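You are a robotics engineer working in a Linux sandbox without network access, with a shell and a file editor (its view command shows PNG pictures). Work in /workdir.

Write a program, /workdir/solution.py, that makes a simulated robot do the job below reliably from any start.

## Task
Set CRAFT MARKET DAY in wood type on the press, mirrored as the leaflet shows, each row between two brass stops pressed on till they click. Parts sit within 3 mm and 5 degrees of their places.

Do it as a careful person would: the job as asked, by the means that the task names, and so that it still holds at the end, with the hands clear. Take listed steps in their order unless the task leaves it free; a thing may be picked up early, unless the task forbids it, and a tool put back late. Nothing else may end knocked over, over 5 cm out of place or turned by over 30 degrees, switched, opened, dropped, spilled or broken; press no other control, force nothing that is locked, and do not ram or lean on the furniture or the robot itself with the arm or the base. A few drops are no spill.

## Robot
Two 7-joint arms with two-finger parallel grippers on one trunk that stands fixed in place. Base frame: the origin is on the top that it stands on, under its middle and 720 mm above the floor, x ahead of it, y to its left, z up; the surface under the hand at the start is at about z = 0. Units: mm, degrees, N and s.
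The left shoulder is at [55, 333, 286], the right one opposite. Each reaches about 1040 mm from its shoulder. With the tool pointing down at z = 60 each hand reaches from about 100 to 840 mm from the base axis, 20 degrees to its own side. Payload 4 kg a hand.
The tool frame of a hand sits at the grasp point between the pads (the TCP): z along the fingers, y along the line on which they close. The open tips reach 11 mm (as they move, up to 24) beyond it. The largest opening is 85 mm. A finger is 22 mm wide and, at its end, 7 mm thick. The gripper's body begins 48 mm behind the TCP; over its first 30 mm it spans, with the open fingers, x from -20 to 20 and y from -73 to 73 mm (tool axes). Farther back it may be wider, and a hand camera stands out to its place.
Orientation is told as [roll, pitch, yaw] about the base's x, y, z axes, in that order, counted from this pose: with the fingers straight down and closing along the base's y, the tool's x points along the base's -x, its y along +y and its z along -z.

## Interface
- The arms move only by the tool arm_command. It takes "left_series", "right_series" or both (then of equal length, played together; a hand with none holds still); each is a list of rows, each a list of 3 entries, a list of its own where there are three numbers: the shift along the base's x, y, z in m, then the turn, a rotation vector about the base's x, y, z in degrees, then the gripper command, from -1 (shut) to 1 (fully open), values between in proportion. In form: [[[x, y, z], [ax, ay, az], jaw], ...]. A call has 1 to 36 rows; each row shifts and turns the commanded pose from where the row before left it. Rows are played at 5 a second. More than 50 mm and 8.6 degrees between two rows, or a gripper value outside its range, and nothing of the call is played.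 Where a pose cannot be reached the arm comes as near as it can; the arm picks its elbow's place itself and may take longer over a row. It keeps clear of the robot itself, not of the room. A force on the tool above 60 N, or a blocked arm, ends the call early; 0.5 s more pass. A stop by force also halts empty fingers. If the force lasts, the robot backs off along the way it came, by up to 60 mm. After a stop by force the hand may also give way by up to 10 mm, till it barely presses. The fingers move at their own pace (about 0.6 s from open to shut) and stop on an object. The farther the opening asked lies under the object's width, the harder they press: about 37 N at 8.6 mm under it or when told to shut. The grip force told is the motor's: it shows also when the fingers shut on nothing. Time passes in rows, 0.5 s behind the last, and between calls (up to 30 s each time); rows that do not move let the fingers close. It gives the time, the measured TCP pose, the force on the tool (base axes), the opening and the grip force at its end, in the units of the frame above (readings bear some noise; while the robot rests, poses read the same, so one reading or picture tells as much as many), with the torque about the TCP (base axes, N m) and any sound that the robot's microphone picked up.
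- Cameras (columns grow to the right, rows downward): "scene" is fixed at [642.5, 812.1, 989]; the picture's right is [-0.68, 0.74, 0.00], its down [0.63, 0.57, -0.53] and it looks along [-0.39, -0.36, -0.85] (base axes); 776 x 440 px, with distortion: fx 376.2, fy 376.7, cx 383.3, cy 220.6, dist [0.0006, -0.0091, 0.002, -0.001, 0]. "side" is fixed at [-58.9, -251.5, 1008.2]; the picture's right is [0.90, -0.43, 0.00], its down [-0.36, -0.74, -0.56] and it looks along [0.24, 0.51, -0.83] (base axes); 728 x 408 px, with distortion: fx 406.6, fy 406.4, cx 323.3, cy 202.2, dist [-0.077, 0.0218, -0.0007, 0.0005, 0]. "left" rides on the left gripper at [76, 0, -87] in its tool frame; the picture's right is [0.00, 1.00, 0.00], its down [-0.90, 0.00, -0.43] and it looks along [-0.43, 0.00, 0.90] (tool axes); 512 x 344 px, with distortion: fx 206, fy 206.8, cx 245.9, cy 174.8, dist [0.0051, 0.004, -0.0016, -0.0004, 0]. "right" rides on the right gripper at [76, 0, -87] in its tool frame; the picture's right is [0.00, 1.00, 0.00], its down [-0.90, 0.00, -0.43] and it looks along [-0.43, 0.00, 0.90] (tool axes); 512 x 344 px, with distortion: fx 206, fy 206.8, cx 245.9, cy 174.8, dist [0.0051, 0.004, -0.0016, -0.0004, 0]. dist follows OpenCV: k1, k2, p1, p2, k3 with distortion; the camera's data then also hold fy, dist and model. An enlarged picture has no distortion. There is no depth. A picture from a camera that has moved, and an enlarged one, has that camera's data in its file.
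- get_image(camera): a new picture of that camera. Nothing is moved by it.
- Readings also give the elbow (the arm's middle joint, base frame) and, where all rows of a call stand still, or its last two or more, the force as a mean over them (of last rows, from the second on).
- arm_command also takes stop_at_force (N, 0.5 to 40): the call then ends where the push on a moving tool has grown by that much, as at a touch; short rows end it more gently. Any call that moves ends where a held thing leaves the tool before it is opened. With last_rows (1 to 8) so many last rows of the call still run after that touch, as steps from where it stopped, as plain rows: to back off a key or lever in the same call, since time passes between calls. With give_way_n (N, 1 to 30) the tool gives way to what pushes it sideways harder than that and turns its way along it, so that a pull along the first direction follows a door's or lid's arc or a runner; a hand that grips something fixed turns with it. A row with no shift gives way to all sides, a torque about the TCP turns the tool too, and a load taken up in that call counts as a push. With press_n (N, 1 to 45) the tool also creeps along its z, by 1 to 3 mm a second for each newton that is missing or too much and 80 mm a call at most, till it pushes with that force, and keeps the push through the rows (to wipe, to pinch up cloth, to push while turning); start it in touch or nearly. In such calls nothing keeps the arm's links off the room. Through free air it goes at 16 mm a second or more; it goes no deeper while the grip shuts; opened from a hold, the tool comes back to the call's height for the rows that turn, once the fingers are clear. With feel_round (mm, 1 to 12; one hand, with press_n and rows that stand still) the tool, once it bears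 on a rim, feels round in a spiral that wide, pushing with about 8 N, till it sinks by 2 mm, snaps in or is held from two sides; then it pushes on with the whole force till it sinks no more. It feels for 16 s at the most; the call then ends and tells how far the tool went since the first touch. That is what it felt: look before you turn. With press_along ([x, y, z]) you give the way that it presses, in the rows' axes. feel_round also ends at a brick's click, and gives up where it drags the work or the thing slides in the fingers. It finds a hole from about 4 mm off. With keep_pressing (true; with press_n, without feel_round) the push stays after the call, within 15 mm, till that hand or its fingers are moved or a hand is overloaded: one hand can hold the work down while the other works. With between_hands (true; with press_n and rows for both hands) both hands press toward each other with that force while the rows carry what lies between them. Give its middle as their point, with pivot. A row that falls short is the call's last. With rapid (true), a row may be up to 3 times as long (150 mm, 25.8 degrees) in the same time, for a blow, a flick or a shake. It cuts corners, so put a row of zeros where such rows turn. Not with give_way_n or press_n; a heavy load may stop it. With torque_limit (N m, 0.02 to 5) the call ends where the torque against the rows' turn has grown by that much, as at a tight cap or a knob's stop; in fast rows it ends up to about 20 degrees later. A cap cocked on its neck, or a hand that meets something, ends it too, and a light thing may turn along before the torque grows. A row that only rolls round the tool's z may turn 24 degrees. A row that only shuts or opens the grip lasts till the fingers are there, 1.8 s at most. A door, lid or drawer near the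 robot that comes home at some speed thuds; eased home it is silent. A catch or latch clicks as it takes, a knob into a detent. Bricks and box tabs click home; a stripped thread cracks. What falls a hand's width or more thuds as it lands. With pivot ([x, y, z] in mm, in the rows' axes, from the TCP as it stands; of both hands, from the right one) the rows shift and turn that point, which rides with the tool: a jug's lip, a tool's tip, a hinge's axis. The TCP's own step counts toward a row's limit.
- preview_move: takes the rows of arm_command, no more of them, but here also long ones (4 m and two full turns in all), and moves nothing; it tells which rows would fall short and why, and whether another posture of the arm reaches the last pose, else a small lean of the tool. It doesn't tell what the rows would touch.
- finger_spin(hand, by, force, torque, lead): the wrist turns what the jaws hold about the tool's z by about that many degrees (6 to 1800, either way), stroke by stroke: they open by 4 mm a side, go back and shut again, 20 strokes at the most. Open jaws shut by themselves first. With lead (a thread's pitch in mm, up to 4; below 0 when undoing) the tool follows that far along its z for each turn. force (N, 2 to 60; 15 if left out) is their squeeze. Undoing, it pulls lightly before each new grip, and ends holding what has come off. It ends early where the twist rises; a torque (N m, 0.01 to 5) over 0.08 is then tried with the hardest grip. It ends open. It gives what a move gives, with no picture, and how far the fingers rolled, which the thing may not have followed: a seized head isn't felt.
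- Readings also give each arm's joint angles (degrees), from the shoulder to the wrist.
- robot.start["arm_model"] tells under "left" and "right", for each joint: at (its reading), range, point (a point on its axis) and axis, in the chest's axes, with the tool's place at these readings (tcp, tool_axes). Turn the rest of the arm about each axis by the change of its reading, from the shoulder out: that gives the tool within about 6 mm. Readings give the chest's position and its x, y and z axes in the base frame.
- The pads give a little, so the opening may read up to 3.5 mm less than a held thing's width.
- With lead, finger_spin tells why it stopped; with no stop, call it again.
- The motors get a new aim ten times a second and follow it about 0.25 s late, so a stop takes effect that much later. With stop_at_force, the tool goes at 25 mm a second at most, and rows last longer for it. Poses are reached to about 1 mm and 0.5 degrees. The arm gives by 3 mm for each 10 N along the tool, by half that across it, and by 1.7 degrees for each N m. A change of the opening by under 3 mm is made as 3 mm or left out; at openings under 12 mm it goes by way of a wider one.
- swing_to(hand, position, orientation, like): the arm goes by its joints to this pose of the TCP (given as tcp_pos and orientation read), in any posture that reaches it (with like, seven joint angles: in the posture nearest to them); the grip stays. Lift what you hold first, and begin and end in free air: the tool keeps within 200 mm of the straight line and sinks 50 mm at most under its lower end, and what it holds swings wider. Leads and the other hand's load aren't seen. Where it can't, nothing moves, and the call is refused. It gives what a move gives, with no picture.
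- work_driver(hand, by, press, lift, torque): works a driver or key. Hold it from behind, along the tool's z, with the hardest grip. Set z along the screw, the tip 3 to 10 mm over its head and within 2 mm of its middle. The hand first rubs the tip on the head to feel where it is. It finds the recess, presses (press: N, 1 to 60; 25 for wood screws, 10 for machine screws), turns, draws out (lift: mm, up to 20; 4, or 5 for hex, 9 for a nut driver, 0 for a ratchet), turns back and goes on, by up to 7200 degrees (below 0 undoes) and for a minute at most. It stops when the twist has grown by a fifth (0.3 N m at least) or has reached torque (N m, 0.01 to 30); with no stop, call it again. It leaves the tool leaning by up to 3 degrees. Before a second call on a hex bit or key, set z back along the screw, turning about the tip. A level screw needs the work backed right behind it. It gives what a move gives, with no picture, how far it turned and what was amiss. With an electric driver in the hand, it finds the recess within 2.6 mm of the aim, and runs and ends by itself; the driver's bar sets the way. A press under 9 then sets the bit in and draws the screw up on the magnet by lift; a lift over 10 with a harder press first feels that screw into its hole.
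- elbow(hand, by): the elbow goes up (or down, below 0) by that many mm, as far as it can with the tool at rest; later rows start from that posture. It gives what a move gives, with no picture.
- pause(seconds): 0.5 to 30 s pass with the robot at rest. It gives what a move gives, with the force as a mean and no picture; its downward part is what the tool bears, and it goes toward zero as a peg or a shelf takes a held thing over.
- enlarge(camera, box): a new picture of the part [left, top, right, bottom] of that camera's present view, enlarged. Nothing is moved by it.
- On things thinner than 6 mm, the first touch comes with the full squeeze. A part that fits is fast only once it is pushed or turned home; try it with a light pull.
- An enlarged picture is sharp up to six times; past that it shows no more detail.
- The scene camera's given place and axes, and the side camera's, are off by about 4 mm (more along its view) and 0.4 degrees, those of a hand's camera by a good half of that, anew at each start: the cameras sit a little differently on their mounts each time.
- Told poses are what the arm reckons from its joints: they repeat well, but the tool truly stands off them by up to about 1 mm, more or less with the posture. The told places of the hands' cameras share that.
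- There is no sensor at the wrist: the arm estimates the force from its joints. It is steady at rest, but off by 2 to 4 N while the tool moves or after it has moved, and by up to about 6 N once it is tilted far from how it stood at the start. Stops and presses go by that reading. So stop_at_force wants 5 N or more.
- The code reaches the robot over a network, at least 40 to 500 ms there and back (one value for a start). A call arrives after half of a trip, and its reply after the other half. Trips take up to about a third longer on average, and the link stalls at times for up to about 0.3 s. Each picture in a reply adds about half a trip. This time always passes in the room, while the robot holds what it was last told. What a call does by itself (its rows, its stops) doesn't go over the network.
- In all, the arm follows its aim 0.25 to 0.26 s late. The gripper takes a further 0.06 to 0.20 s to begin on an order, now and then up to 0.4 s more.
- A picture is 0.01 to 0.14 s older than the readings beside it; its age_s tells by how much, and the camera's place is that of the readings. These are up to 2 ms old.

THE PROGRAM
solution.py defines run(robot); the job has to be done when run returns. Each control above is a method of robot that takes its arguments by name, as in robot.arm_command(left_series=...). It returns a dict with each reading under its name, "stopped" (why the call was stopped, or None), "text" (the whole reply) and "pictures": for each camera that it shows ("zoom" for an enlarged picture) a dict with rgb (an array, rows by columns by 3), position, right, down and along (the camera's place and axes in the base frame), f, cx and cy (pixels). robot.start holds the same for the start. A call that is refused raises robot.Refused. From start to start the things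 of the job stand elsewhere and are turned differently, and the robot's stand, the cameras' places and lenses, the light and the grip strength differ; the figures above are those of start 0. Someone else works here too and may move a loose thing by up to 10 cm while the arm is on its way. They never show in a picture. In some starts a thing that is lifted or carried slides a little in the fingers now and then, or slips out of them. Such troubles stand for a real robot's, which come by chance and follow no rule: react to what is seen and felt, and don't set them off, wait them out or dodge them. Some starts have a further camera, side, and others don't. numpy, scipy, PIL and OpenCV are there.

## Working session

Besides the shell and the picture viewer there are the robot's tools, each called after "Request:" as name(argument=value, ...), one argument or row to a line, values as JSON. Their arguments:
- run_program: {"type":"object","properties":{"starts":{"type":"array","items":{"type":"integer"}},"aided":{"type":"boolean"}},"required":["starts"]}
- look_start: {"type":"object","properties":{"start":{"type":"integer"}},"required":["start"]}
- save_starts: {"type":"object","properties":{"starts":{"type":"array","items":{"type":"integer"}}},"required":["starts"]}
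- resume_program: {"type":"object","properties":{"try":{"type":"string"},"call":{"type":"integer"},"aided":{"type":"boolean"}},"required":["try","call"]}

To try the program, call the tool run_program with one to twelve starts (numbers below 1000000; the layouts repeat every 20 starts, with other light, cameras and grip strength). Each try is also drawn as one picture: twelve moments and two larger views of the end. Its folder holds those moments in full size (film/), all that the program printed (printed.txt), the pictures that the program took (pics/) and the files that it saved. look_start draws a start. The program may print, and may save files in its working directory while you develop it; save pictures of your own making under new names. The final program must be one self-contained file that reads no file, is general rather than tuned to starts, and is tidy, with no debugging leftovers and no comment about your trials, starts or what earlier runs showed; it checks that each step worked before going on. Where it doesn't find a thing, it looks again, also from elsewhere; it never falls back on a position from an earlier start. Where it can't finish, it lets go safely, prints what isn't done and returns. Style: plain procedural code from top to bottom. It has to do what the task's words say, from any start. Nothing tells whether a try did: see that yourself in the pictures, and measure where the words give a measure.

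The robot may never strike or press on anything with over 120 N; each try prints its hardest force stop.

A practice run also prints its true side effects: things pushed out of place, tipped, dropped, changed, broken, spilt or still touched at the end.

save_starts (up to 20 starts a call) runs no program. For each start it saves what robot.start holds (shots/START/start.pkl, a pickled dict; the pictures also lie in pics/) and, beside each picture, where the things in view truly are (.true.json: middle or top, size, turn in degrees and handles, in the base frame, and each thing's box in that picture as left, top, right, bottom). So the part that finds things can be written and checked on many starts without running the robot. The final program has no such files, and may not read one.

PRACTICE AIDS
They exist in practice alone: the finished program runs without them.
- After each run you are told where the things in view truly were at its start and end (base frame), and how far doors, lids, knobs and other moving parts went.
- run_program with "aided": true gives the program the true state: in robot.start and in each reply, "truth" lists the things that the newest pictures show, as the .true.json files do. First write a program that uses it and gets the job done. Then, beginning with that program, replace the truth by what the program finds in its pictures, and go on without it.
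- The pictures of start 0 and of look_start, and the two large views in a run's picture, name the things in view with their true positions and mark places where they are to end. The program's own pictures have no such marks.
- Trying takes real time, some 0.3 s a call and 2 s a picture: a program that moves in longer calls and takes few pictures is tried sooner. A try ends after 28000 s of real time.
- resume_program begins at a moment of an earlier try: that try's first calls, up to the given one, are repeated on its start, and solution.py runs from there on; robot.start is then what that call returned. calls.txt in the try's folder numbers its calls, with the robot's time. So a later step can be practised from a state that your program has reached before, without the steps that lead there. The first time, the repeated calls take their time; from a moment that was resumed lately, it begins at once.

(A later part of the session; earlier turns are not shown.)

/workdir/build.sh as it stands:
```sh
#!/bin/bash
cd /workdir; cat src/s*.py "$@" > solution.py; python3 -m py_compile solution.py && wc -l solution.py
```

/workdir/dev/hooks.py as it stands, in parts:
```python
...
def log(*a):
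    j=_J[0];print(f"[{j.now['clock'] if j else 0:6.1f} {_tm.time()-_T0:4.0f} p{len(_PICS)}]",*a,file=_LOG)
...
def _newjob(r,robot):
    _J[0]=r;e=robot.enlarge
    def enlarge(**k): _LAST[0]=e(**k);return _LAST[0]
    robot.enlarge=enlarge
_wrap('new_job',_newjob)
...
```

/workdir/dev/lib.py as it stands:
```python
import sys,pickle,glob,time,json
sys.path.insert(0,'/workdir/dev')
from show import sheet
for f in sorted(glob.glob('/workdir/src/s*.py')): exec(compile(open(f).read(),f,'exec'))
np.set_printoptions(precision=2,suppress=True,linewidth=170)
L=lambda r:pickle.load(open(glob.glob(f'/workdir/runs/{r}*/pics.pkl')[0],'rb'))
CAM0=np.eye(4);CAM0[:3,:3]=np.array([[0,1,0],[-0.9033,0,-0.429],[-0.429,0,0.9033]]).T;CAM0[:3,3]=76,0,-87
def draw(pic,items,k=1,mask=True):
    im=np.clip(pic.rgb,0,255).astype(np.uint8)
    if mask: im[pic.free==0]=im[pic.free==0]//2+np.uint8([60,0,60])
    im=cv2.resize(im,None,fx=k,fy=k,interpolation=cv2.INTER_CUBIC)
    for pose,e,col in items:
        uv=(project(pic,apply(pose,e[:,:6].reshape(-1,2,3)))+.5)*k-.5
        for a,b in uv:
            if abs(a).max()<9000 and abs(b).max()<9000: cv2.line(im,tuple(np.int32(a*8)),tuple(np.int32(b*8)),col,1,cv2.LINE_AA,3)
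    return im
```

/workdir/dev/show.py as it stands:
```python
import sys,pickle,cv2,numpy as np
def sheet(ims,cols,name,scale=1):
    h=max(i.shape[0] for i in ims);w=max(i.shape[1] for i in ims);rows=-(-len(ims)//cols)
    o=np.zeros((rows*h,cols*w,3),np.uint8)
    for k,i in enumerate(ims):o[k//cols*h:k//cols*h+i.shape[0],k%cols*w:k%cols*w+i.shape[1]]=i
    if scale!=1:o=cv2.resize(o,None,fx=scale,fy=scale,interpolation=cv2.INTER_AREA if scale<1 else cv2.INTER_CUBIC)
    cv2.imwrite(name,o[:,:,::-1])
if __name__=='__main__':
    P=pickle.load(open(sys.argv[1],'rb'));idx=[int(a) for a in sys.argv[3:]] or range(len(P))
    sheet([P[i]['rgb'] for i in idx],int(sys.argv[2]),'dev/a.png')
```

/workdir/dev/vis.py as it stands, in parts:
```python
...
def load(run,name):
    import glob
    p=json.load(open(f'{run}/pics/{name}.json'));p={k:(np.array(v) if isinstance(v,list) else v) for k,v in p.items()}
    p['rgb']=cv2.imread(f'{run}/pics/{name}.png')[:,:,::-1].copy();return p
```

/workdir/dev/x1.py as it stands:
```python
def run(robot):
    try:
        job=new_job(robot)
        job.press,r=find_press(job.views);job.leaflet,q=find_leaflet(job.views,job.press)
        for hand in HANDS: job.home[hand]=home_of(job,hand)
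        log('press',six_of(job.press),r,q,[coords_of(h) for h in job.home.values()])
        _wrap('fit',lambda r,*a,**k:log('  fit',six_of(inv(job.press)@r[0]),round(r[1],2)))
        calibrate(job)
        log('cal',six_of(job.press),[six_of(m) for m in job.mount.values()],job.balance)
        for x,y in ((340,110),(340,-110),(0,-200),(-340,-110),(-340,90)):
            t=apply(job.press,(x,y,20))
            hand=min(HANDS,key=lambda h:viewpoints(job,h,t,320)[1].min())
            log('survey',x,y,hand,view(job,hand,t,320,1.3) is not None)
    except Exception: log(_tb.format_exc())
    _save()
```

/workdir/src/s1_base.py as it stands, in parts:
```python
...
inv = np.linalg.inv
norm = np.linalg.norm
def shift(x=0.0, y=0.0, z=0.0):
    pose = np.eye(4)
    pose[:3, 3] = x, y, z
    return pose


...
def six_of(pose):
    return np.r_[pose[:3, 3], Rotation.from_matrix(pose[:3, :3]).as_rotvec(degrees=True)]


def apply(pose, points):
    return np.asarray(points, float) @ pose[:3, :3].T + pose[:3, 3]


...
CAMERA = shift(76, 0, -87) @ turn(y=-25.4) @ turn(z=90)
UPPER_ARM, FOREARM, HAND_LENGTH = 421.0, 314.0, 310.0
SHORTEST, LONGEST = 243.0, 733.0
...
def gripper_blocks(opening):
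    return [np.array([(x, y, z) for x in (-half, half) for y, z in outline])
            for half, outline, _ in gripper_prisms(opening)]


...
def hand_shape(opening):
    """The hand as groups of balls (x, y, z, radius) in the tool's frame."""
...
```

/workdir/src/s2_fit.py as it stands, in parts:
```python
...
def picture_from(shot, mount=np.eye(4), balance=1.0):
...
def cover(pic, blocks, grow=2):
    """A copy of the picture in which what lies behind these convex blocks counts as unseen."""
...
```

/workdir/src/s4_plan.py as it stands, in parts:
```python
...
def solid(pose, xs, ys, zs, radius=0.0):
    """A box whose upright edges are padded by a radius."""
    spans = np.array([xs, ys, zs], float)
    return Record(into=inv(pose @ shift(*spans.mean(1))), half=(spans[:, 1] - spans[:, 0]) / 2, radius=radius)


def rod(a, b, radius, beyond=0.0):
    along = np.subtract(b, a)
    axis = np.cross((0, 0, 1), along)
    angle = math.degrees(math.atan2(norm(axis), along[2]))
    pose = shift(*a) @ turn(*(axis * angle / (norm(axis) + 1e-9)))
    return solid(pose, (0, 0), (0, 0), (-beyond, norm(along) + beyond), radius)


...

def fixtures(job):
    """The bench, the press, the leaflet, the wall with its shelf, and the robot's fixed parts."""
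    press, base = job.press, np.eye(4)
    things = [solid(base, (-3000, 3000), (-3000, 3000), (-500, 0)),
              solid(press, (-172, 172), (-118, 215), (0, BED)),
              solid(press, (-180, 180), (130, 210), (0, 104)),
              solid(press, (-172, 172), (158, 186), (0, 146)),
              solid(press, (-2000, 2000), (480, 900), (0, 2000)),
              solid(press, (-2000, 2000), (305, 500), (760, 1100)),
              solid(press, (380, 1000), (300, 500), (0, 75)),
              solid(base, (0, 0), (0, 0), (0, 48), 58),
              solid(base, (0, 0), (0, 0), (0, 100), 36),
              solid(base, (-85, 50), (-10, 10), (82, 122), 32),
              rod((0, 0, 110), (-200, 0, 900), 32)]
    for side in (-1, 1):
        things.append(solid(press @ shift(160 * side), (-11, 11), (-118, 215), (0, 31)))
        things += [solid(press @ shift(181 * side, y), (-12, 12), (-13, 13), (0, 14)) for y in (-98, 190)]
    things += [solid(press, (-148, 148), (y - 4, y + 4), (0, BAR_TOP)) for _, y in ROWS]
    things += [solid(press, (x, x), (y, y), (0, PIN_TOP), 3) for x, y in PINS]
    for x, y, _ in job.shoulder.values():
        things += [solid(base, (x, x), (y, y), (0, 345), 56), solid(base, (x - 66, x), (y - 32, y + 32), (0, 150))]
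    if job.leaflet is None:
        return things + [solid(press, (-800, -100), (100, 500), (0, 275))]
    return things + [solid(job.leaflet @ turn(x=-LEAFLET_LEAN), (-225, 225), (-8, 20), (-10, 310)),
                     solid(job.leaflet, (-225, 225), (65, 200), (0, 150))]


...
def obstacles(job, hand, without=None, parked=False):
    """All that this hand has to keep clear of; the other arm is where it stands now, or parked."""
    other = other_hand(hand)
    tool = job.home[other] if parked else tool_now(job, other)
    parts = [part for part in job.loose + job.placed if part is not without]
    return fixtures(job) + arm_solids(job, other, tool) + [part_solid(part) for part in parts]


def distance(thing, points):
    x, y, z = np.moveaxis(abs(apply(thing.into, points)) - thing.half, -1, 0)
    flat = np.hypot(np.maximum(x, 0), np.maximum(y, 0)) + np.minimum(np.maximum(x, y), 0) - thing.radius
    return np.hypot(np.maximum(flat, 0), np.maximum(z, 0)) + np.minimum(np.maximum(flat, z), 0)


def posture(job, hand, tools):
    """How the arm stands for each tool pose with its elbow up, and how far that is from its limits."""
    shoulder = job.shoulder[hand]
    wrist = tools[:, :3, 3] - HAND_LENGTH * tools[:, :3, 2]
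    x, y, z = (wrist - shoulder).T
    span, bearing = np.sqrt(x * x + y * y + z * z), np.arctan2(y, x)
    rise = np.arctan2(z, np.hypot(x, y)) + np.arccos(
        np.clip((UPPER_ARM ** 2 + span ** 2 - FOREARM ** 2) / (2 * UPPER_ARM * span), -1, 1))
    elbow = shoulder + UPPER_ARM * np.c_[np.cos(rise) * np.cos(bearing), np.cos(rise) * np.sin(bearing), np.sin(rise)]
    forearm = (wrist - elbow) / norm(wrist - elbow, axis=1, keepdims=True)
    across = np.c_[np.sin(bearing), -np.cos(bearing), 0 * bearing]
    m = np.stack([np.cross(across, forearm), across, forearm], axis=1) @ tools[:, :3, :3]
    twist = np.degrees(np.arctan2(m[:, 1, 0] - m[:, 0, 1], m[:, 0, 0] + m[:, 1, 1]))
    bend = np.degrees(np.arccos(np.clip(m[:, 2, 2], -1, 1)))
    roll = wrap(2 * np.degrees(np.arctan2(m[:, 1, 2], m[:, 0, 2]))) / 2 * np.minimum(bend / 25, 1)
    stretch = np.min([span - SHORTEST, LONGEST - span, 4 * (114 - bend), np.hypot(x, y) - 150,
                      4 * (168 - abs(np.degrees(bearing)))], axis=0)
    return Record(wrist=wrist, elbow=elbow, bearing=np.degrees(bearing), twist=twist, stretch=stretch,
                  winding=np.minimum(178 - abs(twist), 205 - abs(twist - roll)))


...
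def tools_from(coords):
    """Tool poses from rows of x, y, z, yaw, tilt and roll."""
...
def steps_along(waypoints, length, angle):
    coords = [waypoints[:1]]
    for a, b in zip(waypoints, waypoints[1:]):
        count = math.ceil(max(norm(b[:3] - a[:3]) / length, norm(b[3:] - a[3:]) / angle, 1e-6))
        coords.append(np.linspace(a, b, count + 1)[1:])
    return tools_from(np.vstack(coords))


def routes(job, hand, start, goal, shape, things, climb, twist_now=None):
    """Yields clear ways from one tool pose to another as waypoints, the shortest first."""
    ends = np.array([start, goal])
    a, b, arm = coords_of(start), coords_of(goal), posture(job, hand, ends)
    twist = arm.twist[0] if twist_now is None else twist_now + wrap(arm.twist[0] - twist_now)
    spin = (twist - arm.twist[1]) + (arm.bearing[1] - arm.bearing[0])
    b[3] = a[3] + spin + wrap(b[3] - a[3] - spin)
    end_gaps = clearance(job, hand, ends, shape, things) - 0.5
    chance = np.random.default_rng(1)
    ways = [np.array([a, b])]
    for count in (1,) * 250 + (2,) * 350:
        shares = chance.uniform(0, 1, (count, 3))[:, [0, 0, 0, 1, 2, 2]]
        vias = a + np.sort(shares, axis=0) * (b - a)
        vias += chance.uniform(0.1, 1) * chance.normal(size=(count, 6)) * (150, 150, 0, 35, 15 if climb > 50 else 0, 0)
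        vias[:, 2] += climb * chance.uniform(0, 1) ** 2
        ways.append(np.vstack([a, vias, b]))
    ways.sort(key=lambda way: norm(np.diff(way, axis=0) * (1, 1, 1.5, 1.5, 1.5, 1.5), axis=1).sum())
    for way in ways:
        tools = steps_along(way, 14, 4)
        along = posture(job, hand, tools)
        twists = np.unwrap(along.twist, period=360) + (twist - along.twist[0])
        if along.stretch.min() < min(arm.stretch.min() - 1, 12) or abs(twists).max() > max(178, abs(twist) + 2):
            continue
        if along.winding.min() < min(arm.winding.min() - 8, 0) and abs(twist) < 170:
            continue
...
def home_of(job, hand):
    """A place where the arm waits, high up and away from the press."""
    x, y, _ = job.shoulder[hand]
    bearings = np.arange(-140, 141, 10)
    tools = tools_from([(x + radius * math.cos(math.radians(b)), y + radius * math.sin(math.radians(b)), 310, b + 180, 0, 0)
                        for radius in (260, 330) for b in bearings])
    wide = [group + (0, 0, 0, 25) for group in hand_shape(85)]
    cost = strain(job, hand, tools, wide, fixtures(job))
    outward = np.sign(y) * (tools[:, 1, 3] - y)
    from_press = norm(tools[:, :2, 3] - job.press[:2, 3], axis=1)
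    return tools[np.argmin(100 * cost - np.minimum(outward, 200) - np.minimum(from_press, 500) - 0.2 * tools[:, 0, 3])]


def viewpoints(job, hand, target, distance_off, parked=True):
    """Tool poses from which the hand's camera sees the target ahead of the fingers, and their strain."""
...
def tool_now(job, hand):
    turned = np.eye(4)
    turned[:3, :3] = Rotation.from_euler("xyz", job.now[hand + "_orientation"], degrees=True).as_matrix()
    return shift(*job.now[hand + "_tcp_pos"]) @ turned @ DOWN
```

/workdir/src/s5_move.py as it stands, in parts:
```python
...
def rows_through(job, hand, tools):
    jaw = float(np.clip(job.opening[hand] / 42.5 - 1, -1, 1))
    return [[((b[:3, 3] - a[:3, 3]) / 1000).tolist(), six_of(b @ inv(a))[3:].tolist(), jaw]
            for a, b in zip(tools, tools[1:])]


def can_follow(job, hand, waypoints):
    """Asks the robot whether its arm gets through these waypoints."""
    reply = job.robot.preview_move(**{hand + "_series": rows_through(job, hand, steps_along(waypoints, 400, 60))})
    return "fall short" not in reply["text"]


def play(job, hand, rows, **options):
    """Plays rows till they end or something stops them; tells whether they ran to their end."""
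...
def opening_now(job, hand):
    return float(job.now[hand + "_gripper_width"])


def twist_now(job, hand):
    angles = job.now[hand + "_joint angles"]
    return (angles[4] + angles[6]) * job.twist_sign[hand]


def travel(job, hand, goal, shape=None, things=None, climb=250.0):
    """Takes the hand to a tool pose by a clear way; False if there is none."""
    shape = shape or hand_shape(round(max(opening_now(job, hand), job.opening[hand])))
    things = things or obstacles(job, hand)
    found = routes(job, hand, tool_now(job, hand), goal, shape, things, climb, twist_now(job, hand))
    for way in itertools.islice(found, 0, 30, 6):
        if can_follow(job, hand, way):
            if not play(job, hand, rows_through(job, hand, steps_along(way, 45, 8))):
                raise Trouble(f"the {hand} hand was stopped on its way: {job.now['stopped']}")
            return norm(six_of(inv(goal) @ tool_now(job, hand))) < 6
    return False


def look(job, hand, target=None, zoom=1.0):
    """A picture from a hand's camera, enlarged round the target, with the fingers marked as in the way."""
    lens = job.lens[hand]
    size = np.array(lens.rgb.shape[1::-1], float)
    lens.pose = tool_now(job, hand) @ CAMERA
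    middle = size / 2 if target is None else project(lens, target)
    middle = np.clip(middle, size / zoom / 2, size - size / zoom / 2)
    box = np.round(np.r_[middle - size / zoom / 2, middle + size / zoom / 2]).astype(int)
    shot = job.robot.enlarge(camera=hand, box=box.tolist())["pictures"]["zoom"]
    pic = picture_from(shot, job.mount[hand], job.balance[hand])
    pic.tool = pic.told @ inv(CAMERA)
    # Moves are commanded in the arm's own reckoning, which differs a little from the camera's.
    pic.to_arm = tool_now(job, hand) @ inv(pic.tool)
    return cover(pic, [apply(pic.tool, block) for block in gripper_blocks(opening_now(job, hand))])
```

View /workdir/dev/a.png

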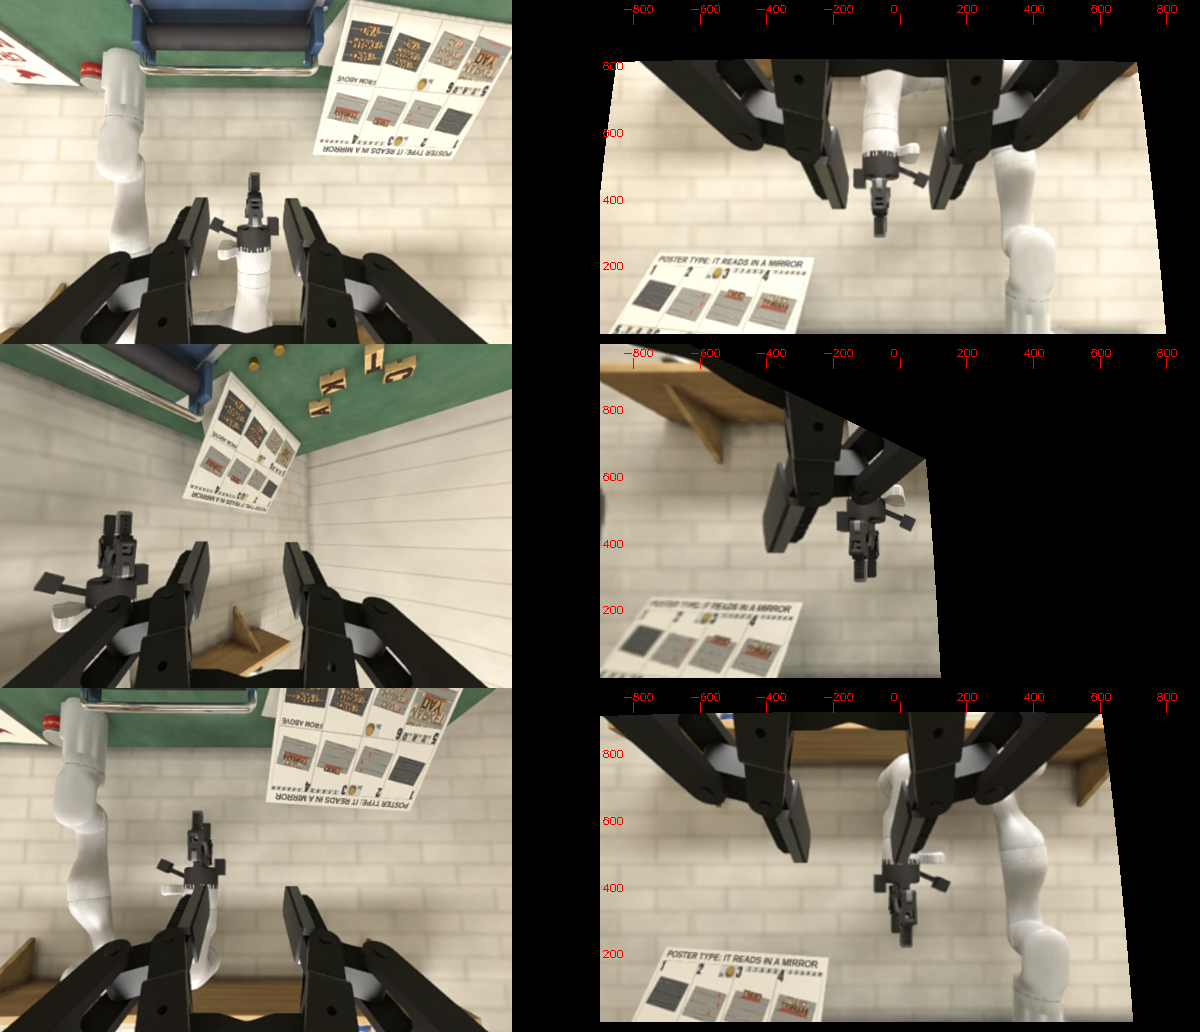

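```bash
cd /workdir; python3 - <<'E'
s=open('src/s4_plan.py').read()
s=s.replace('''              solid(press, (-2000, 2000), (305, 500), (760, 1100)),
''','''              solid(press, (-2000, -950), (-2000, 500), (0, 2000)),
              solid(press, (-800, 800), (305, 500), (772, 1100)),
''')
s=s.replace('''        things += [solid(press @ shift(181''','''        things.append(solid(press @ shift(540 * side), (-15, 15), (420, 500), (650, 780)))
        things += [solid(press @ shift(181''')
a=s.index("    chance = np.random.default_rng(1)");b=s.index("    ways.sort(")
s=s[:a]+'''    shoulder = job.shoulder[hand][:2]
    radii = norm(arm.wrist[:, :2] - shoulder, axis=1)
    chance = np.random.default_rng(1)
    ways = [np.array([a, b])]
    for count in (1, 1, 1, 2, 2, 2, 3, 4) * 80:
        shares = np.sort(chance.uniform(0, 1, (count, 3)), axis=0)[:, [0, 0, 0, 1, 2, 2]]
        vias = a + shares * (b - a)
        if count > 2:
            # These ways lead the wrist round the arm's own base.
            shares = np.linspace(0, 1, count + 2)[1:-1]
            vias = a + shares[:, None] * (b - a)
            bearing = np.radians(np.interp(shares, (0, 1), arm.bearing))
            radius = np.interp(shares, (0, 1), radii) + chance.uniform(-20, 100)
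            vias[:, :2] = (shoulder + radius[:, None] * np.c_[np.cos(bearing), np.sin(bearing)]
                           + HAND_LENGTH * tools_from(vias)[:, :2, 2])
        scatter = np.array([150, 150, 0, 35, 15 if climb > 50 else 0, 0]) / max(count - 1, 1)
        vias += chance.uniform(0.1, 1) * chance.normal(size=(count, 6)) * scatter
        vias[:, 2] += climb * chance.uniform(0, 1) ** 2
        ways.append(np.vstack([a, vias, b]))
'''+s[b:]
s=s.replace("return tools[np.argmin(100 * cost - np.minimum(outward, 200) - np.minimum(from_press, 500) - 0.2 * tools[:, 0, 3])]",
 "return tools[np.argmin(100 * cost - np.minimum(outward, 160) - np.minimum(from_press, 380) - 0.3 * tools[:, 0, 3])]")
open('src/s4_plan.py','w').write(s)
s=open('src/s5_move.py').read()
a=s.index("def travel");b=s.index("def look")
s=s[:a]+'''def raise_elbow(job, hand, allowed):
    """The elbow wanders off during long moves, while the ways are planned with it upright."""
    upright = posture(job, hand, tool_now(job, hand)[None])
    if norm(upright.elbow[0] - job.now[hand + "_elbow"]) > allowed and upright.winding[0] > 25:
        job.now = job.robot.elbow(hand=hand, by=max(float(upright.elbow[0, 2] - job.now[hand + "_elbow"][2]), 2.0))


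def follow(job, hand, way):
    """Goes along a way, in short stages where the elbow has little room; False if it does not arrive."""
    tools = steps_along(way, 45, 8)
    room = min(distance(thing, posture(job, hand, tools).elbow).min() for thing in walls(job)) - 55
    stage = 36 if room > 250 else 4 if room < 150 else 8
    for first in range(0, len(tools) - 1, stage):
        if not play(job, hand, rows_through(job, hand, tools[first:first + stage + 1])):
            return False
        if norm(six_of(inv(tools[:first + stage + 1][-1]) @ tool_now(job, hand))) > 8:
            return False
        raise_elbow(job, hand, min(room / 3, 110))
    return True


def travel(job, hand, goal, shape=None, things=None, climb=250.0):
    """Takes the hand to a tool pose by a clear way; False if there is none."""
    shape = shape or hand_shape(round(max(opening_now(job, hand), job.opening[hand])))
    things = things or obstacles(job, hand)
    found = routes(job, hand, tool_now(job, hand), goal, shape, things, climb, twist_now(job, hand))
    for way in itertools.islice(found, 0, 30, 6):
        if can_follow(job, hand, way):
            return follow(job, hand, way)
    return False


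'''+s[b:]
open('src/s5_move.py','w').write(s)
s=open('src/s4_plan.py').read()
s=s.replace('''              solid(press, (-2000, 2000), (480, 900), (0, 2000)),
              solid(press, (-2000, -950), (-2000, 500), (0, 2000)),
''','').replace('''def fixtures(job):''','''def walls(job):
    return [solid(job.press, (-2000, 2000), (480, 900), (0, 2000)),
            solid(job.press, (-2000, -950), (-2000, 500), (0, 2000))]


def fixtures(job):''').replace("rod((0, 0, 110), (-200, 0, 900), 32)]","rod((0, 0, 110), (-200, 0, 900), 32)] + walls(job)")
open('src/s4_plan.py','w').write(s)
s=open('dev/hooks.py').read()
s=s.replace("    robot.enlarge=enlarge","""    robot.enlarge=enlarge;el=robot.elbow
    def elbow(**k):
        h=k['hand'];a=r.now;b=el(**k);log('  elbow',k,a[h+'_elbow'],b[h+'_elbow'],posture(r,h,tool_now(r,h)[None]).elbow[0].round(),round(b['clock']-a['clock'],1),b['stopped'],np.array(b[h+'_tcp_pos'])-a[h+'_tcp_pos']);return b
    robot.elbow=elbow""")
open('dev/hooks.py','w').write(s)
s=open('dev/x1.py').read()
s=s.replace("viewpoints(job,h,t,320)[1].min())","viewpoints(job,h,t,320)[1].min()+norm(t-job.shoulder[h])/400)").replace("(340,110),(340,-110),(0,-200),(-340,-110),(-340,90)","(330,110),(330,-120),(0,-200),(-340,-120),(-340,70)")
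open('dev/x1.py','w').write(s)
E
./build.sh dev/hooks.py dev/x1.py
```

```text
874 solution.py
```

Request:
run_program(
  starts=[20,26,36,21,29,33],
)

```text
start 20: the program ran to its end; ended at 70 s after 40 calls; force stops 0; side effects: none; picture: runs/012_start20/film.png
truly, at the start (base frame, mm): wooden letter c middle [113.0, 768.0, 12.0], turned -91.0 degrees; wooden letter r middle [326.0, -112.0, 12.0], turned 138.0 degrees; wooden letter a middle [372.0, 698.0, 12.0], turned -90.0 degrees; wooden letter f middle [232.0, -120.0, 12.0], turned -146.0 degrees; wooden letter t middle [231.0, 716.0, 12.0], turned -67.0 degrees; wooden letter m middle [186.0, -16.0, 12.0], turned -87.0 degrees; wooden letter a middle [293.0, 801.0, 12.0], turned -82.0 degrees; wooden letter r middle [303.0, -41.0, 12.0], turned -77.0 degrees; wooden letter k middle [215.0, 644.0, 12.0], turned 3.0 degrees; wooden letter e middle [477.0, 111.0, 12.0], turned -82.0 degrees; wooden letter t middle [297.0, 674.0, 12.0], turned 170.0 degrees; wooden letter d middle [225.0, 72.0, 12.0], turned -134.0 degrees; wooden letter a middle [77.0, 94.0, 12.0], turned -131.0 degrees; wooden letter y middle [124.0, 633.0, 12.0], turned 23.0 degrees; brass stop middle [141.0, 131.0, 7.0], turned -114.0 degrees; brass stop middle [281.0, 151.0, 7.0], turned -92.0 degrees
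truly, at the end (base frame, mm): wooden letter c middle [113.0, 768.0, 12.0], turned -91.0 degrees; wooden letter r middle [326.0, -112.0, 12.0], turned 138.0 degrees; wooden letter a middle [372.0, 698.0, 12.0], turned -90.0 degrees; wooden letter f middle [232.0, -120.0, 12.0], turned -146.0 degrees; wooden letter t middle [231.0, 716.0, 12.0], turned -67.0 degrees; wooden letter m middle [186.0, -16.0, 12.0], turned -87.0 degrees; wooden letter a middle [293.0, 801.0, 12.0], turned -82.0 degrees; wooden letter r middle [303.0, -41.0, 12.0], turned -77.0 degrees; wooden letter k middle [215.0, 644.0, 12.0], turned 3.0 degrees; wooden letter e middle [477.0, 111.0, 12.0], turned -82.0 degrees; wooden letter t middle [297.0, 674.0, 12.0], turned 170.0 degrees; wooden letter d middle [225.0, 72.0, 12.0], turned -134.0 degrees; wooden letter a middle [77.0, 94.0, 12.0], turned -131.0 degrees; wooden letter y middle [124.0, 633.0, 12.0], turned 23.0 degrees; brass stop middle [141.0, 131.0, 7.0], turned -114.0 degrees; brass stop middle [281.0, 151.0, 7.0], turned -92.0 degrees

start 26: the program ran to its end; ended at 66 s after 45 calls; force stops 0; side effects: none; picture: runs/012_start26/film.png
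truly, at the start (base frame, mm): wooden letter c middle [184.0, 102.0, 12.0], turned -78.0 degrees; wooden letter r middle [333.0, -832.0, 12.0], turned -90.0 degrees; wooden letter a middle [361.0, -16.0, 12.0], turned -67.0 degrees; wooden letter f middle [200.0, -856.0, 12.0], turned -106.0 degrees; wooden letter t middle [241.0, 5.0, 12.0], turned -109.0 degrees; wooden letter m middle [124.0, -716.0, 12.0], turned -63.0 degrees; wooden letter a middle [291.0, 135.0, 12.0], turned -87.0 degrees; wooden letter r middle [243.0, -736.0, 12.0], turned -117.0 degrees; wooden letter k middle [213.0, -52.0, 12.0], turned -89.0 degrees; wooden letter e middle [319.0, -655.0, 12.0], turned -103.0 degrees; wooden letter t middle [325.0, -130.0, 12.0], turned -80.0 degrees; wooden letter d middle [391.0, -603.0, 12.0], turned -95.0 degrees; wooden letter a middle [110.0, -617.0, 12.0], turned -97.0 degrees; wooden letter y middle [101.0, -192.0, 12.0], turned -60.0 degrees; brass stop middle [121.0, -565.0, 7.0], turned -105.0 degrees; brass stop middle [225.0, -582.0, 7.0], turned -78.0 degrees
truly, at the end (base frame, mm): wooden letter c middle [184.0, 102.0, 12.0], turned -78.0 degrees; wooden letter r middle [333.0, -832.0, 12.0], turned -90.0 degrees; wooden letter a middle [361.0, -16.0, 12.0], turned -67.0 degrees; wooden letter f middle [200.0, -856.0, 12.0], turned -106.0 degrees; wooden letter t middle [241.0, 5.0, 12.0], turned -109.0 degrees; wooden letter m middle [124.0, -716.0, 12.0], turned -63.0 degrees; wooden letter a middle [291.0, 135.0, 12.0], turned -87.0 degrees; wooden letter r middle [243.0, -736.0, 12.0], turned -117.0 degrees; wooden letter k middle [213.0, -52.0, 12.0], turned -89.0 degrees; wooden letter e middle [319.0, -655.0, 12.0],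 turned -103.0 degrees; wooden letter t middle [325.0, -130.0, 12.0], turned -80.0 degrees; wooden letter d middle [391.0, -603.0, 12.0], turned -95.0 degrees; wooden letter a middle [110.0, -617.0, 12.0], turned -97.0 degrees; wooden letter y middle [101.0, -192.0, 12.0], turned -60.0 degrees; brass stop middle [121.0, -565.0, 7.0], turned -105.0 degrees; brass stop middle [225.0, -582.0, 7.0], turned -78.0 degrees

start 36: the program ran to its end; ended at 88 s after 76 calls; force stops 0; side effects: none; picture: runs/012_start36/film.png
truly, at the start (base frame, mm): wooden letter c middle [686.0, 187.0, 12.0], turned 170.0 degrees; wooden letter r middle [-122.0, -30.0, 12.0], turned -143.0 degrees; wooden letter a middle [655.0, -56.0, 12.0], turned -121.0 degrees; wooden letter f middle [-84.0, 136.0, 12.0], turned 178.0 degrees; wooden letter t middle [777.0, 17.0, 12.0], turned -171.0 degrees; wooden letter m middle [88.0, 155.0, 12.0], turned 171.0 degrees; wooden letter a middle [816.0, -68.0, 12.0], turned -177.0 degrees; wooden letter r middle [-12.0, 120.0, 12.0], turned -157.0 degrees; wooden letter k middle [739.0, -68.0, 12.0], turned 48.0 degrees; wooden letter e middle [78.0, -185.0, 12.0], turned 168.0 degrees; wooden letter t middle [669.0, 78.0, 12.0], turned -175.0 degrees; wooden letter d middle [96.0, -5.0, 12.0], turned 138.0 degrees; wooden letter a middle [71.0, 80.0, 12.0], turned -51.0 degrees; wooden letter y middle [593.0, 199.0, 12.0], turned 179.0 degrees; brass stop middle [166.0, 167.0, 7.0], turned -164.0 degrees; brass stop middle [150.0, 51.0, 7.0], turned 180.0 degrees
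truly, at the end (base frame, mm): wooden letter c middle [686.0, 187.0, 12.0], turned 170.0 degrees; wooden letter r middle [-122.0, -30.0, 12.0], turned -143.0 degrees; wooden letter a middle [655.0, -56.0, 12.0], turned -121.0 degrees; wooden letter f middle [-84.0, 136.0, 12.0], turned 178.0 degrees; wooden letter t middle [777.0, 17.0, 12.0], turned -171.0 degrees; wooden letter m middle [88.0, 155.0, 12.0], turned 171.0 degrees; wooden letter a middle [816.0, -68.0, 12.0], turned -177.0 degrees; wooden letter r middle [-12.0, 120.0, 12.0], turned -157.0 degrees; wooden letter k middle [739.0, -68.0, 12.0], turned 48.0 degrees; wooden letter e middle [78.0, -185.0, 12.0], turned 168.0 degrees; wooden letter t middle [669.0, 78.0, 12.0], turned -175.0 degrees; wooden letter d middle [96.0, -5.0, 12.0], turned 138.0 degrees; wooden letter a middle [71.0, 80.0, 12.0], turned -51.0 degrees; wooden letter y middle [593.0, 199.0, 12.0], turned 179.0 degrees; brass stop middle [166.0, 167.0, 7.0], turned -164.0 degrees; brass stop middle [150.0, 51.0, 7.0], turned 180.0 degrees

start 21: the program ran to its end; ended at 68 s after 44 calls; force stops 0; side effects: none; picture: runs/012_start21/film.png
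truly, at the start (base frame, mm): wooden letter c middle [31.0, 657.0, 12.0], turned -109.0 degrees; wooden letter r middle [241.0, -167.0, 12.0], turned -57.0 degrees; wooden letter a middle [309.0, 669.0, 12.0], turned -62.0 degrees; wooden letter f middle [115.0, -161.0, 12.0], turned -93.0 degrees; wooden letter t middle [31.0, 565.0, 12.0], turned -101.0 degrees; wooden letter m middle [72.0, -93.0, 12.0], turned -65.0 degrees; wooden letter a middle [326.0, 753.0, 12.0], turned -90.0 degrees; wooden letter r middle [297.0, -90.0, 12.0], turned 156.0 degrees; wooden letter k middle [230.0, 693.0, 12.0], turned -70.0 degrees; wooden letter e middle [446.0, 66.0, 12.0], turned -129.0 degrees; wooden letter t middle [312.0, 589.0, 12.0], turned -127.0 degrees; wooden letter d middle [214.0, -9.0, 12.0], turned -83.0 degrees; wooden letter a middle [107.0, 38.0, 12.0], turned -97.0 degrees; wooden letter y middle [131.0, 607.0, 12.0], turned -85.0 degrees; brass stop middle [179.0, 82.0, 7.0], turned -104.0 degrees; brass stop middle [226.0, 93.0, 7.0], turned -93.0 degrees
truly, at the end (base frame, mm): wooden letter c middle [31.0, 657.0, 12.0], turned -109.0 degrees; wooden letter r middle [241.0, -167.0, 12.0], turned -57.0 degrees; wooden letter a middle [309.0, 669.0, 12.0], turned -62.0 degrees; wooden letter f middle [115.0, -161.0, 12.0], turned -93.0 degrees; wooden letter t middle [31.0, 565.0, 12.0], turned -101.0 degrees; wooden letter m middle [72.0, -93.0, 12.0], turned -65.0 degrees; wooden letter a middle [326.0, 753.0, 12.0], turned -90.0 degrees; wooden letter r middle [297.0, -90.0, 12.0], turned 156.0 degrees; wooden letter k middle [230.0, 693.0, 12.0], turned -70.0 degrees; wooden letter e middle [446.0, 66.0, 12.0], turned -129.0 degrees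; wooden letter t middle [312.0, 589.0, 12.0], turned -127.0 degrees; wooden letter d middle [214.0, -9.0, 12.0], turned -83.0 degrees; wooden letter a middle [107.0, 38.0, 12.0], turned -97.0 degrees; wooden letter y middle [131.0, 607.0, 12.0], turned -85.0 degrees; brass stop middle [179.0, 82.0, 7.0], turned -104.0 degrees; brass stop middle [226.0, 93.0, 7.0], turned -93.0 degrees

start 29: the program ran to its end; ended at 71 s after 48 calls; force stops 0; side effects: none; picture: runs/012_start29/film.png
truly, at the start (base frame, mm): wooden letter c middle [194.0, 817.0, 12.0], turned -109.0 degrees; wooden letter r middle [402.0, -48.0, 12.0], turned -119.0 degrees; wooden letter a middle [393.0, 697.0, 12.0], turned -120.0 degrees; wooden letter f middle [164.0, -99.0, 12.0], turned -87.0 degrees; wooden letter t middle [176.0, 747.0, 12.0], turned -105.0 degrees; wooden letter m middle [174.0, -19.0, 12.0], turned -115.0 degrees; wooden letter a middle [280.0, 793.0, 12.0], turned -127.0 degrees; wooden letter r middle [293.0, -11.0, 12.0], turned -100.0 degrees; wooden letter k middle [282.0, 699.0, 12.0], turned -92.0 degrees; wooden letter e middle [469.0, 58.0, 12.0], turned -81.0 degrees; wooden letter t middle [209.0, 680.0, 12.0], turned -104.0 degrees; wooden letter d middle [243.0, 50.0, 12.0], turned -99.0 degrees; wooden letter a middle [75.0, 88.0, 12.0], turned 83.0 degrees; wooden letter y middle [135.0, 659.0, 12.0], turned -78.0 degrees; brass stop middle [139.0, 154.0, 7.0], turned 56.0 degrees; brass stop middle [282.0, 128.0, 7.0], turned -80.0 degrees
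truly, at the end (base frame, mm): wooden letter c middle [194.0, 817.0, 12.0], turned -109.0 degrees; wooden letter r middle [402.0, -48.0, 12.0], turned -119.0 degrees; wooden letter a middle [393.0, 697.0, 12.0], turned -120.0 degrees; wooden letter f middle [164.0, -99.0, 12.0], turned -87.0 degrees; wooden letter t middle [176.0, 747.0, 12.0], turned -105.0 degrees; wooden letter m middle [174.0, -19.0, 12.0], turned -115.0 degrees; wooden letter a middle [280.0, 793.0, 12.0], turned -127.0 degrees; wooden letter r middle [293.0, -11.0, 12.0], turned -100.0 degrees; wooden letter k middle [282.0, 699.0, 12.0], turned -92.0 degrees; wooden letter e middle [469.0, 58.0, 12.0], turned -81.0 degrees; wooden letter t middle [209.0, 680.0, 12.0], turned -104.0 degrees; wooden letter d middle [243.0, 50.0, 12.0], turned -99.0 degrees; wooden letter a middle [75.0, 88.0, 12.0], turned 83.0 degrees; wooden letter y middle [135.0, 659.0, 12.0], turned -78.0 degrees; brass stop middle [139.0, 154.0, 7.0], turned 56.0 degrees; brass stop middle [282.0, 128.0, 7.0], turned -80.0 degrees

start 33: the program ran to its end; ended at 71 s after 41 calls; force stops 0; side effects: none; picture: runs/012_start33/film.png
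truly, at the start (base frame, mm): wooden letter c middle [164.0, 777.0, 12.0], turned -114.0 degrees; wooden letter r middle [277.0, -145.0, 12.0], turned -65.0 degrees; wooden letter a middle [387.0, 665.0, 12.0], turned -53.0 degrees; wooden letter f middle [156.0, -148.0, 12.0], turned -87.0 degrees; wooden letter t middle [209.0, 626.0, 12.0], turned -39.0 degrees; wooden letter m middle [180.0, -56.0, 12.0], turned -86.0 degrees; wooden letter a middle [362.0, 746.0, 12.0], turned -67.0 degrees; wooden letter r middle [302.0, -82.0, 12.0], turned -101.0 degrees; wooden letter k middle [298.0, 661.0, 12.0], turned -112.0 degrees; wooden letter e middle [437.0, -3.0, 12.0], turned -25.0 degrees; wooden letter t middle [260.0, 551.0, 12.0], turned -92.0 degrees; wooden letter d middle [252.0, 12.0, 12.0], turned -71.0 degrees; wooden letter a middle [112.0, 27.0, 12.0], turned -91.0 degrees; wooden letter y middle [84.0, 571.0, 12.0], turned -52.0 degrees; brass stop middle [123.0, 78.0, 7.0], turned -89.0 degrees; brass stop middle [268.0, 99.0, 7.0], turned -90.0 degrees
truly, at the end (base frame, mm): wooden letter c middle [164.0, 777.0, 12.0], turned -114.0 degrees; wooden letter r middle [277.0, -145.0, 12.0], turned -65.0 degrees; wooden letter a middle [387.0, 665.0, 12.0], turned -53.0 degrees; wooden letter f middle [156.0, -148.0, 12.0], turned -87.0 degrees; wooden letter t middle [209.0, 626.0, 12.0], turned -39.0 degrees; wooden letter m middle [180.0, -56.0, 12.0], turned -86.0 degrees; wooden letter a middle [362.0, 746.0, 12.0], turned -67.0 degrees; wooden letter r middle [302.0, -82.0, 12.0], turned -101.0 degrees; wooden letter k middle [298.0, 661.0, 12.0], turned -112.0 degrees; wooden letter e middle [437.0, -3.0, 12.0], turned -25.0 degrees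; wooden letter t middle [260.0, 551.0, 12.0], turned -92.0 degrees; wooden letter d middle [252.0, 12.0, 12.0], turned -71.0 degrees; wooden letter a middle [112.0, 27.0, 12.0], turned -91.0 degrees; wooden letter y middle [84.0, 571.0, 12.0], turned -52.0 degrees; brass stop middle [123.0, 78.0, 7.0], turned -89.0 degrees; brass stop middle [268.0, 99.0, 7.0], turned -90.0 degrees
```

```bash
cd /workdir; grep -hE "cal |False|preview|Error|play" runs/012_*/log.txt | cut -c1-300; grep -h elbow runs/012_start36/log.txt | head -12 | cut -c1-200; tail -qn1 runs/012_*/log.txt
```

```text
[  41.5   26 p6] cal [289.67 349.71   0.    -0.    -0.   -90.01] [array([ 0.52, -0.61,  1.48,  0.19,  0.07, -0.06]), array([-0.33,  0.37,  0.71,  0.03, -0.14,  0.04])] {'left': array([1.04, 0.98, 0.98]), 'right': array([1.07, 0.99, 0.95])}
[  48.0   29 p6] cal [240.55 299.85   0.     0.     0.   -89.97] [array([ 2.85,  0.08,  5.22, -0.06,  0.18, -0.04]), array([ 0.53,  2.06, -1.93, -0.2 ,  0.08,  0.08])] {'left': array([1.03, 1.  , 0.97]), 'right': array([1.03, 1.  , 0.97])}
[  40.5   27 p6] cal [ 289.6  -350.91    0.     -0.     -0.    -90.05] [array([ 0.61, -0.85, -2.7 ,  0.08,  0.22,  0.17]), array([ 1.02, -0.82, -0.62,  0.15,  0.12, -0.13])] {'left': array([1.06, 1.  , 0.95]), 'right': array([1.02, 0.99, 0.99])}
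[  37.4   25 p6] cal [290.78 349.11   0.    -0.    -0.   -90.07] [array([ 1.52,  0.07,  4.4 ,  0.01,  0.1 , -0.1 ]), array([ 1.94,  1.05, -4.96, -0.16, -0.  ,  0.11])] {'left': array([0.99, 0.99, 1.03]), 'right': array([1.  , 0.98, 1.02])}
[  57.5   36 p9]   preview left [[191, 322, 216, -15, 30, 0], [236, 672, 231, -15, 20, 0]] left hand would fall short: row 1 (row 1: joint 1 at its end (1 is at the shoulder); short by 40.0 mm and 1.0 degrees; another posture of the arm reaches the last pose)
[  57.5   37 p9]   preview left [[191, 322, 216, -15, 30, 0], [196, 535, 226, -16, 25, 0], [236, 672, 231, -15, 20, 0]] left hand would fall short: row 2 (row 2: joint 1 at its end (1 is at the shoulder); short by 42.0 mm and 1.0 degrees; another posture of the arm reaches the last pose)
[  57.5   37 p9]   preview left [[191, 322, 216, -15, 30, 0], [210, 603, 224, -30, 25, 0], [236, 672, 231, -15, 20, 0]] left hand would fall short: row 2 (row 2: joint 1 at its end (1 is at the shoulder); short by 31.0 mm and 6.0 degrees; another posture of the arm reaches the last pose)
[  57.5   37 p9]   preview left [[191, 322, 216, -15, 30, 0], [231, 438, 225, -10, 21, 0], [217, 601, 232, -19, 20, 0], [236, 672, 231, -15, 20, 0]] left hand would fall short: row 3 (row 3: joint 1 at its end (1 is at the shoulder); short by 38.0 mm and 2.0 degrees; another posture of the arm reach
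[  57.5   37 p9]   preview left [[191, 322, 216, -15, 30, 0], [249, 513, 244, -25, 21, 0], [236, 672, 231, -15, 20, 0]] left hand would fall short: row 2 (row 2: joint 1 at its end (1 is at the shoulder); short by 36.0 mm and 2.0 degrees; another posture of the arm reaches the last pose)
[  57.5   37 p9]  travel left [236. 672. 231. -15.  20.   0.] False [-119.8, -16.9, -113.3, 124.7, -3.9, 76.6, -153.7]
[  45.4   28 p6] cal [291.07 300.54   0.    -0.    -0.   -90.05] [array([ 0.73, -1.22,  2.88,  0.11,  0.12,  0.06]), array([-0.27,  0.08,  6.73, -0.01, -0.  ,  0.  ])] {'left': array([0.99, 1.  , 1.01]), 'right': array([0.97, 0.99, 1.04])}
[  48.6   31 p6] cal [350.93   9.62   0.     0.     0.   179.89] [array([-0.23,  0.86, -0.16, -0.13, -0.02,  0.08]), array([ 1.11, -0.93, -3.16, -0.01,  0.09, -0.06])] {'left': array([1.  , 0.99, 1.02]), 'right': array([0.98, 0.99, 1.03])}
[   3.1    4 p0]   elbow {'hand': 'right', 'by': 4.921247352185787} [176.0, -341.9, 689.9] [176.0, -341.9, 689.9] [ 152. -292.  695.] 0.9 None [0. 0. 0.]
[   5.4    5 p0]   elbow {'hand': 'right', 'by': 2.0420656848962153} [149.0, -341.0, 697.0] [150.1, -341.0, 697.1] [ 136. -305.  699.] 0.9 None [0.1 0.2 0.1]
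[  13.7   10 p0]   elbow {'hand': 'left', 'by': 32.84005999038379} [365.7, 260.0, 565.9] [313.1, 201.1, 596.3] [291. 169. 599.] 1.8 None [0.1 0.1 0.5]
[  25.7   18 p3]   elbow {'hand': 'left', 'by': 81.80913829186034} [40.0, 580.1, 624.0] [57.9, 394.2, 701.9] [ 83. 344. 706.] 2.1 None [-0.2  0.   0. ]
[  36.6   24 p4]   elbow {'hand': 'right', 'by': 12.83705229878467} [196.0, -331.1, 684.1] [171.0, -311.2, 691.0] [ 126. -268.  697.] 1.4 None [-0.1  0.  -0.2]
[  39.0   26 p4]   elbow {'hand': 'right', 'by': 13.959942635512107} [203.1, -346.0, 681.0] [181.9, -324.0, 689.0] [ 140. -272.  695.] 1.5 None [-0.2 -0.1 -0.3]
[  42.3   28 p5]   elbow {'hand': 'right', 'by': 19.966962926967653} [257.9, -346.0, 657.0] [227.0, -302.0, 670.9] [ 195. -253.  677.] 1.6 None [0.2 0.4 0. ]
[  45.3   30 p5]   elbow {'hand': 'right', 'by': 10.899957431061694} [290.0, -290.9, 636.0] [273.9, -268.1, 643.0] [ 249. -224.  647.] 1.2 None [-0.4 -0.2  0. ]
[  47.5   31 p5]   elbow {'hand': 'right', 'by': 7.300360777194669} [302.0, -257.0, 621.9] [290.9, -240.9, 626.0] [ 270. -207.  629.] 1.1 None [-0.2  0.2 -0.2]
[  51.3   34 p6]   elbow {'hand': 'right', 'by': 2.0} [154.1, -286.1, 694.0] [155.0, -286.0, 693.0] [ 135. -265.  695.] 0.9 None [0.1 0.3 0. ]
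[  53.6   35 p6]   elbow {'hand': 'right', 'by': 2.0} [16.2, -371.1, 701.9] [18.1, -370.0, 703.0] [  40. -381.  703.] 0.8 None [0.8 0.4 0.1]
[  55.2   36 p6]   elbow {'hand': 'right', 'by': 3.335592356473853} [-10.9, -398.1, 695.0] [-9.9, -397.0, 695.1] [  46. -412.  698.] 0.9 None [ 0.1  0.  -0.3]
[  69.1   43 p11] survey -340 70 left True
[  68.1   43 p11] survey -340 70 left True
[  65.9   42 p11] survey -340 70 right True
[  70.5   45 p11] survey -340 70 left True
[  70.4   42 p11] survey -340 70 left True
[  87.7   55 p11] survey -340 70 right True
```

```bash
cd /workdir; python3 - <<'E'
s=open('src/s4_plan.py').read()
s=s.replace("stretch = np.min([span - SHORTEST, LONGEST - span, 4 * (114 - bend), np.hypot(x, y) - 150,","stretch = np.min([span - SHORTEST, LONGEST - span, 4 * (114 - bend), 4 * (86 - np.degrees(rise)),")
s=s.replace('''math.radians(b)), 310, b + 180, 0, 0)
                        for radius in (260, 330) for b in bearings])''','''math.radians(b)), z, b + 180, 0, 0)
                        for radius, z in ((330, 170), (360, 230), (430, 310)) for b in bearings])''')
open('src/s4_plan.py','w').write(s)
s=open('src/s5_move.py').read()
s=s.replace("by=max(float(upright.elbow[0, 2] - job.now[hand + \"_elbow\"][2]), 2.0))","by=float(upright.elbow[0, 2] - job.now[hand + \"_elbow\"][2] + 30))")
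open('src/s5_move.py','w').write(s)
E
cat >> dev/lib.py <<'E'
def R(run,start): return pickle.load(open(glob.glob(f'/workdir/runs/{run}_start{start}/pics.pkl')[0],'rb'))
def pic_of(r,mask=True):
    p=picture_from(r['shot'],r['mount'],r['balance']);p.tool=p.told@inv(CAMERA)
    return cover(p,[apply(p.tool,b) for b in gripper_blocks(r['opening'])]) if mask else p
E
python3 - <<'E'
exec(open('/workdir/dev/lib.py').read())
ims=[]
for s,idx in ((20,(6,7,10)),(36,(6,7,10)),(29,(6,8,9)),(26,(7,9,10))):
    P=R('012',s);ims+=[draw(pic_of(P[i]),[]) for i in idx]
sheet(ims,3,'/workdir/dev/a.png')
E
```

```text
(no output)
```

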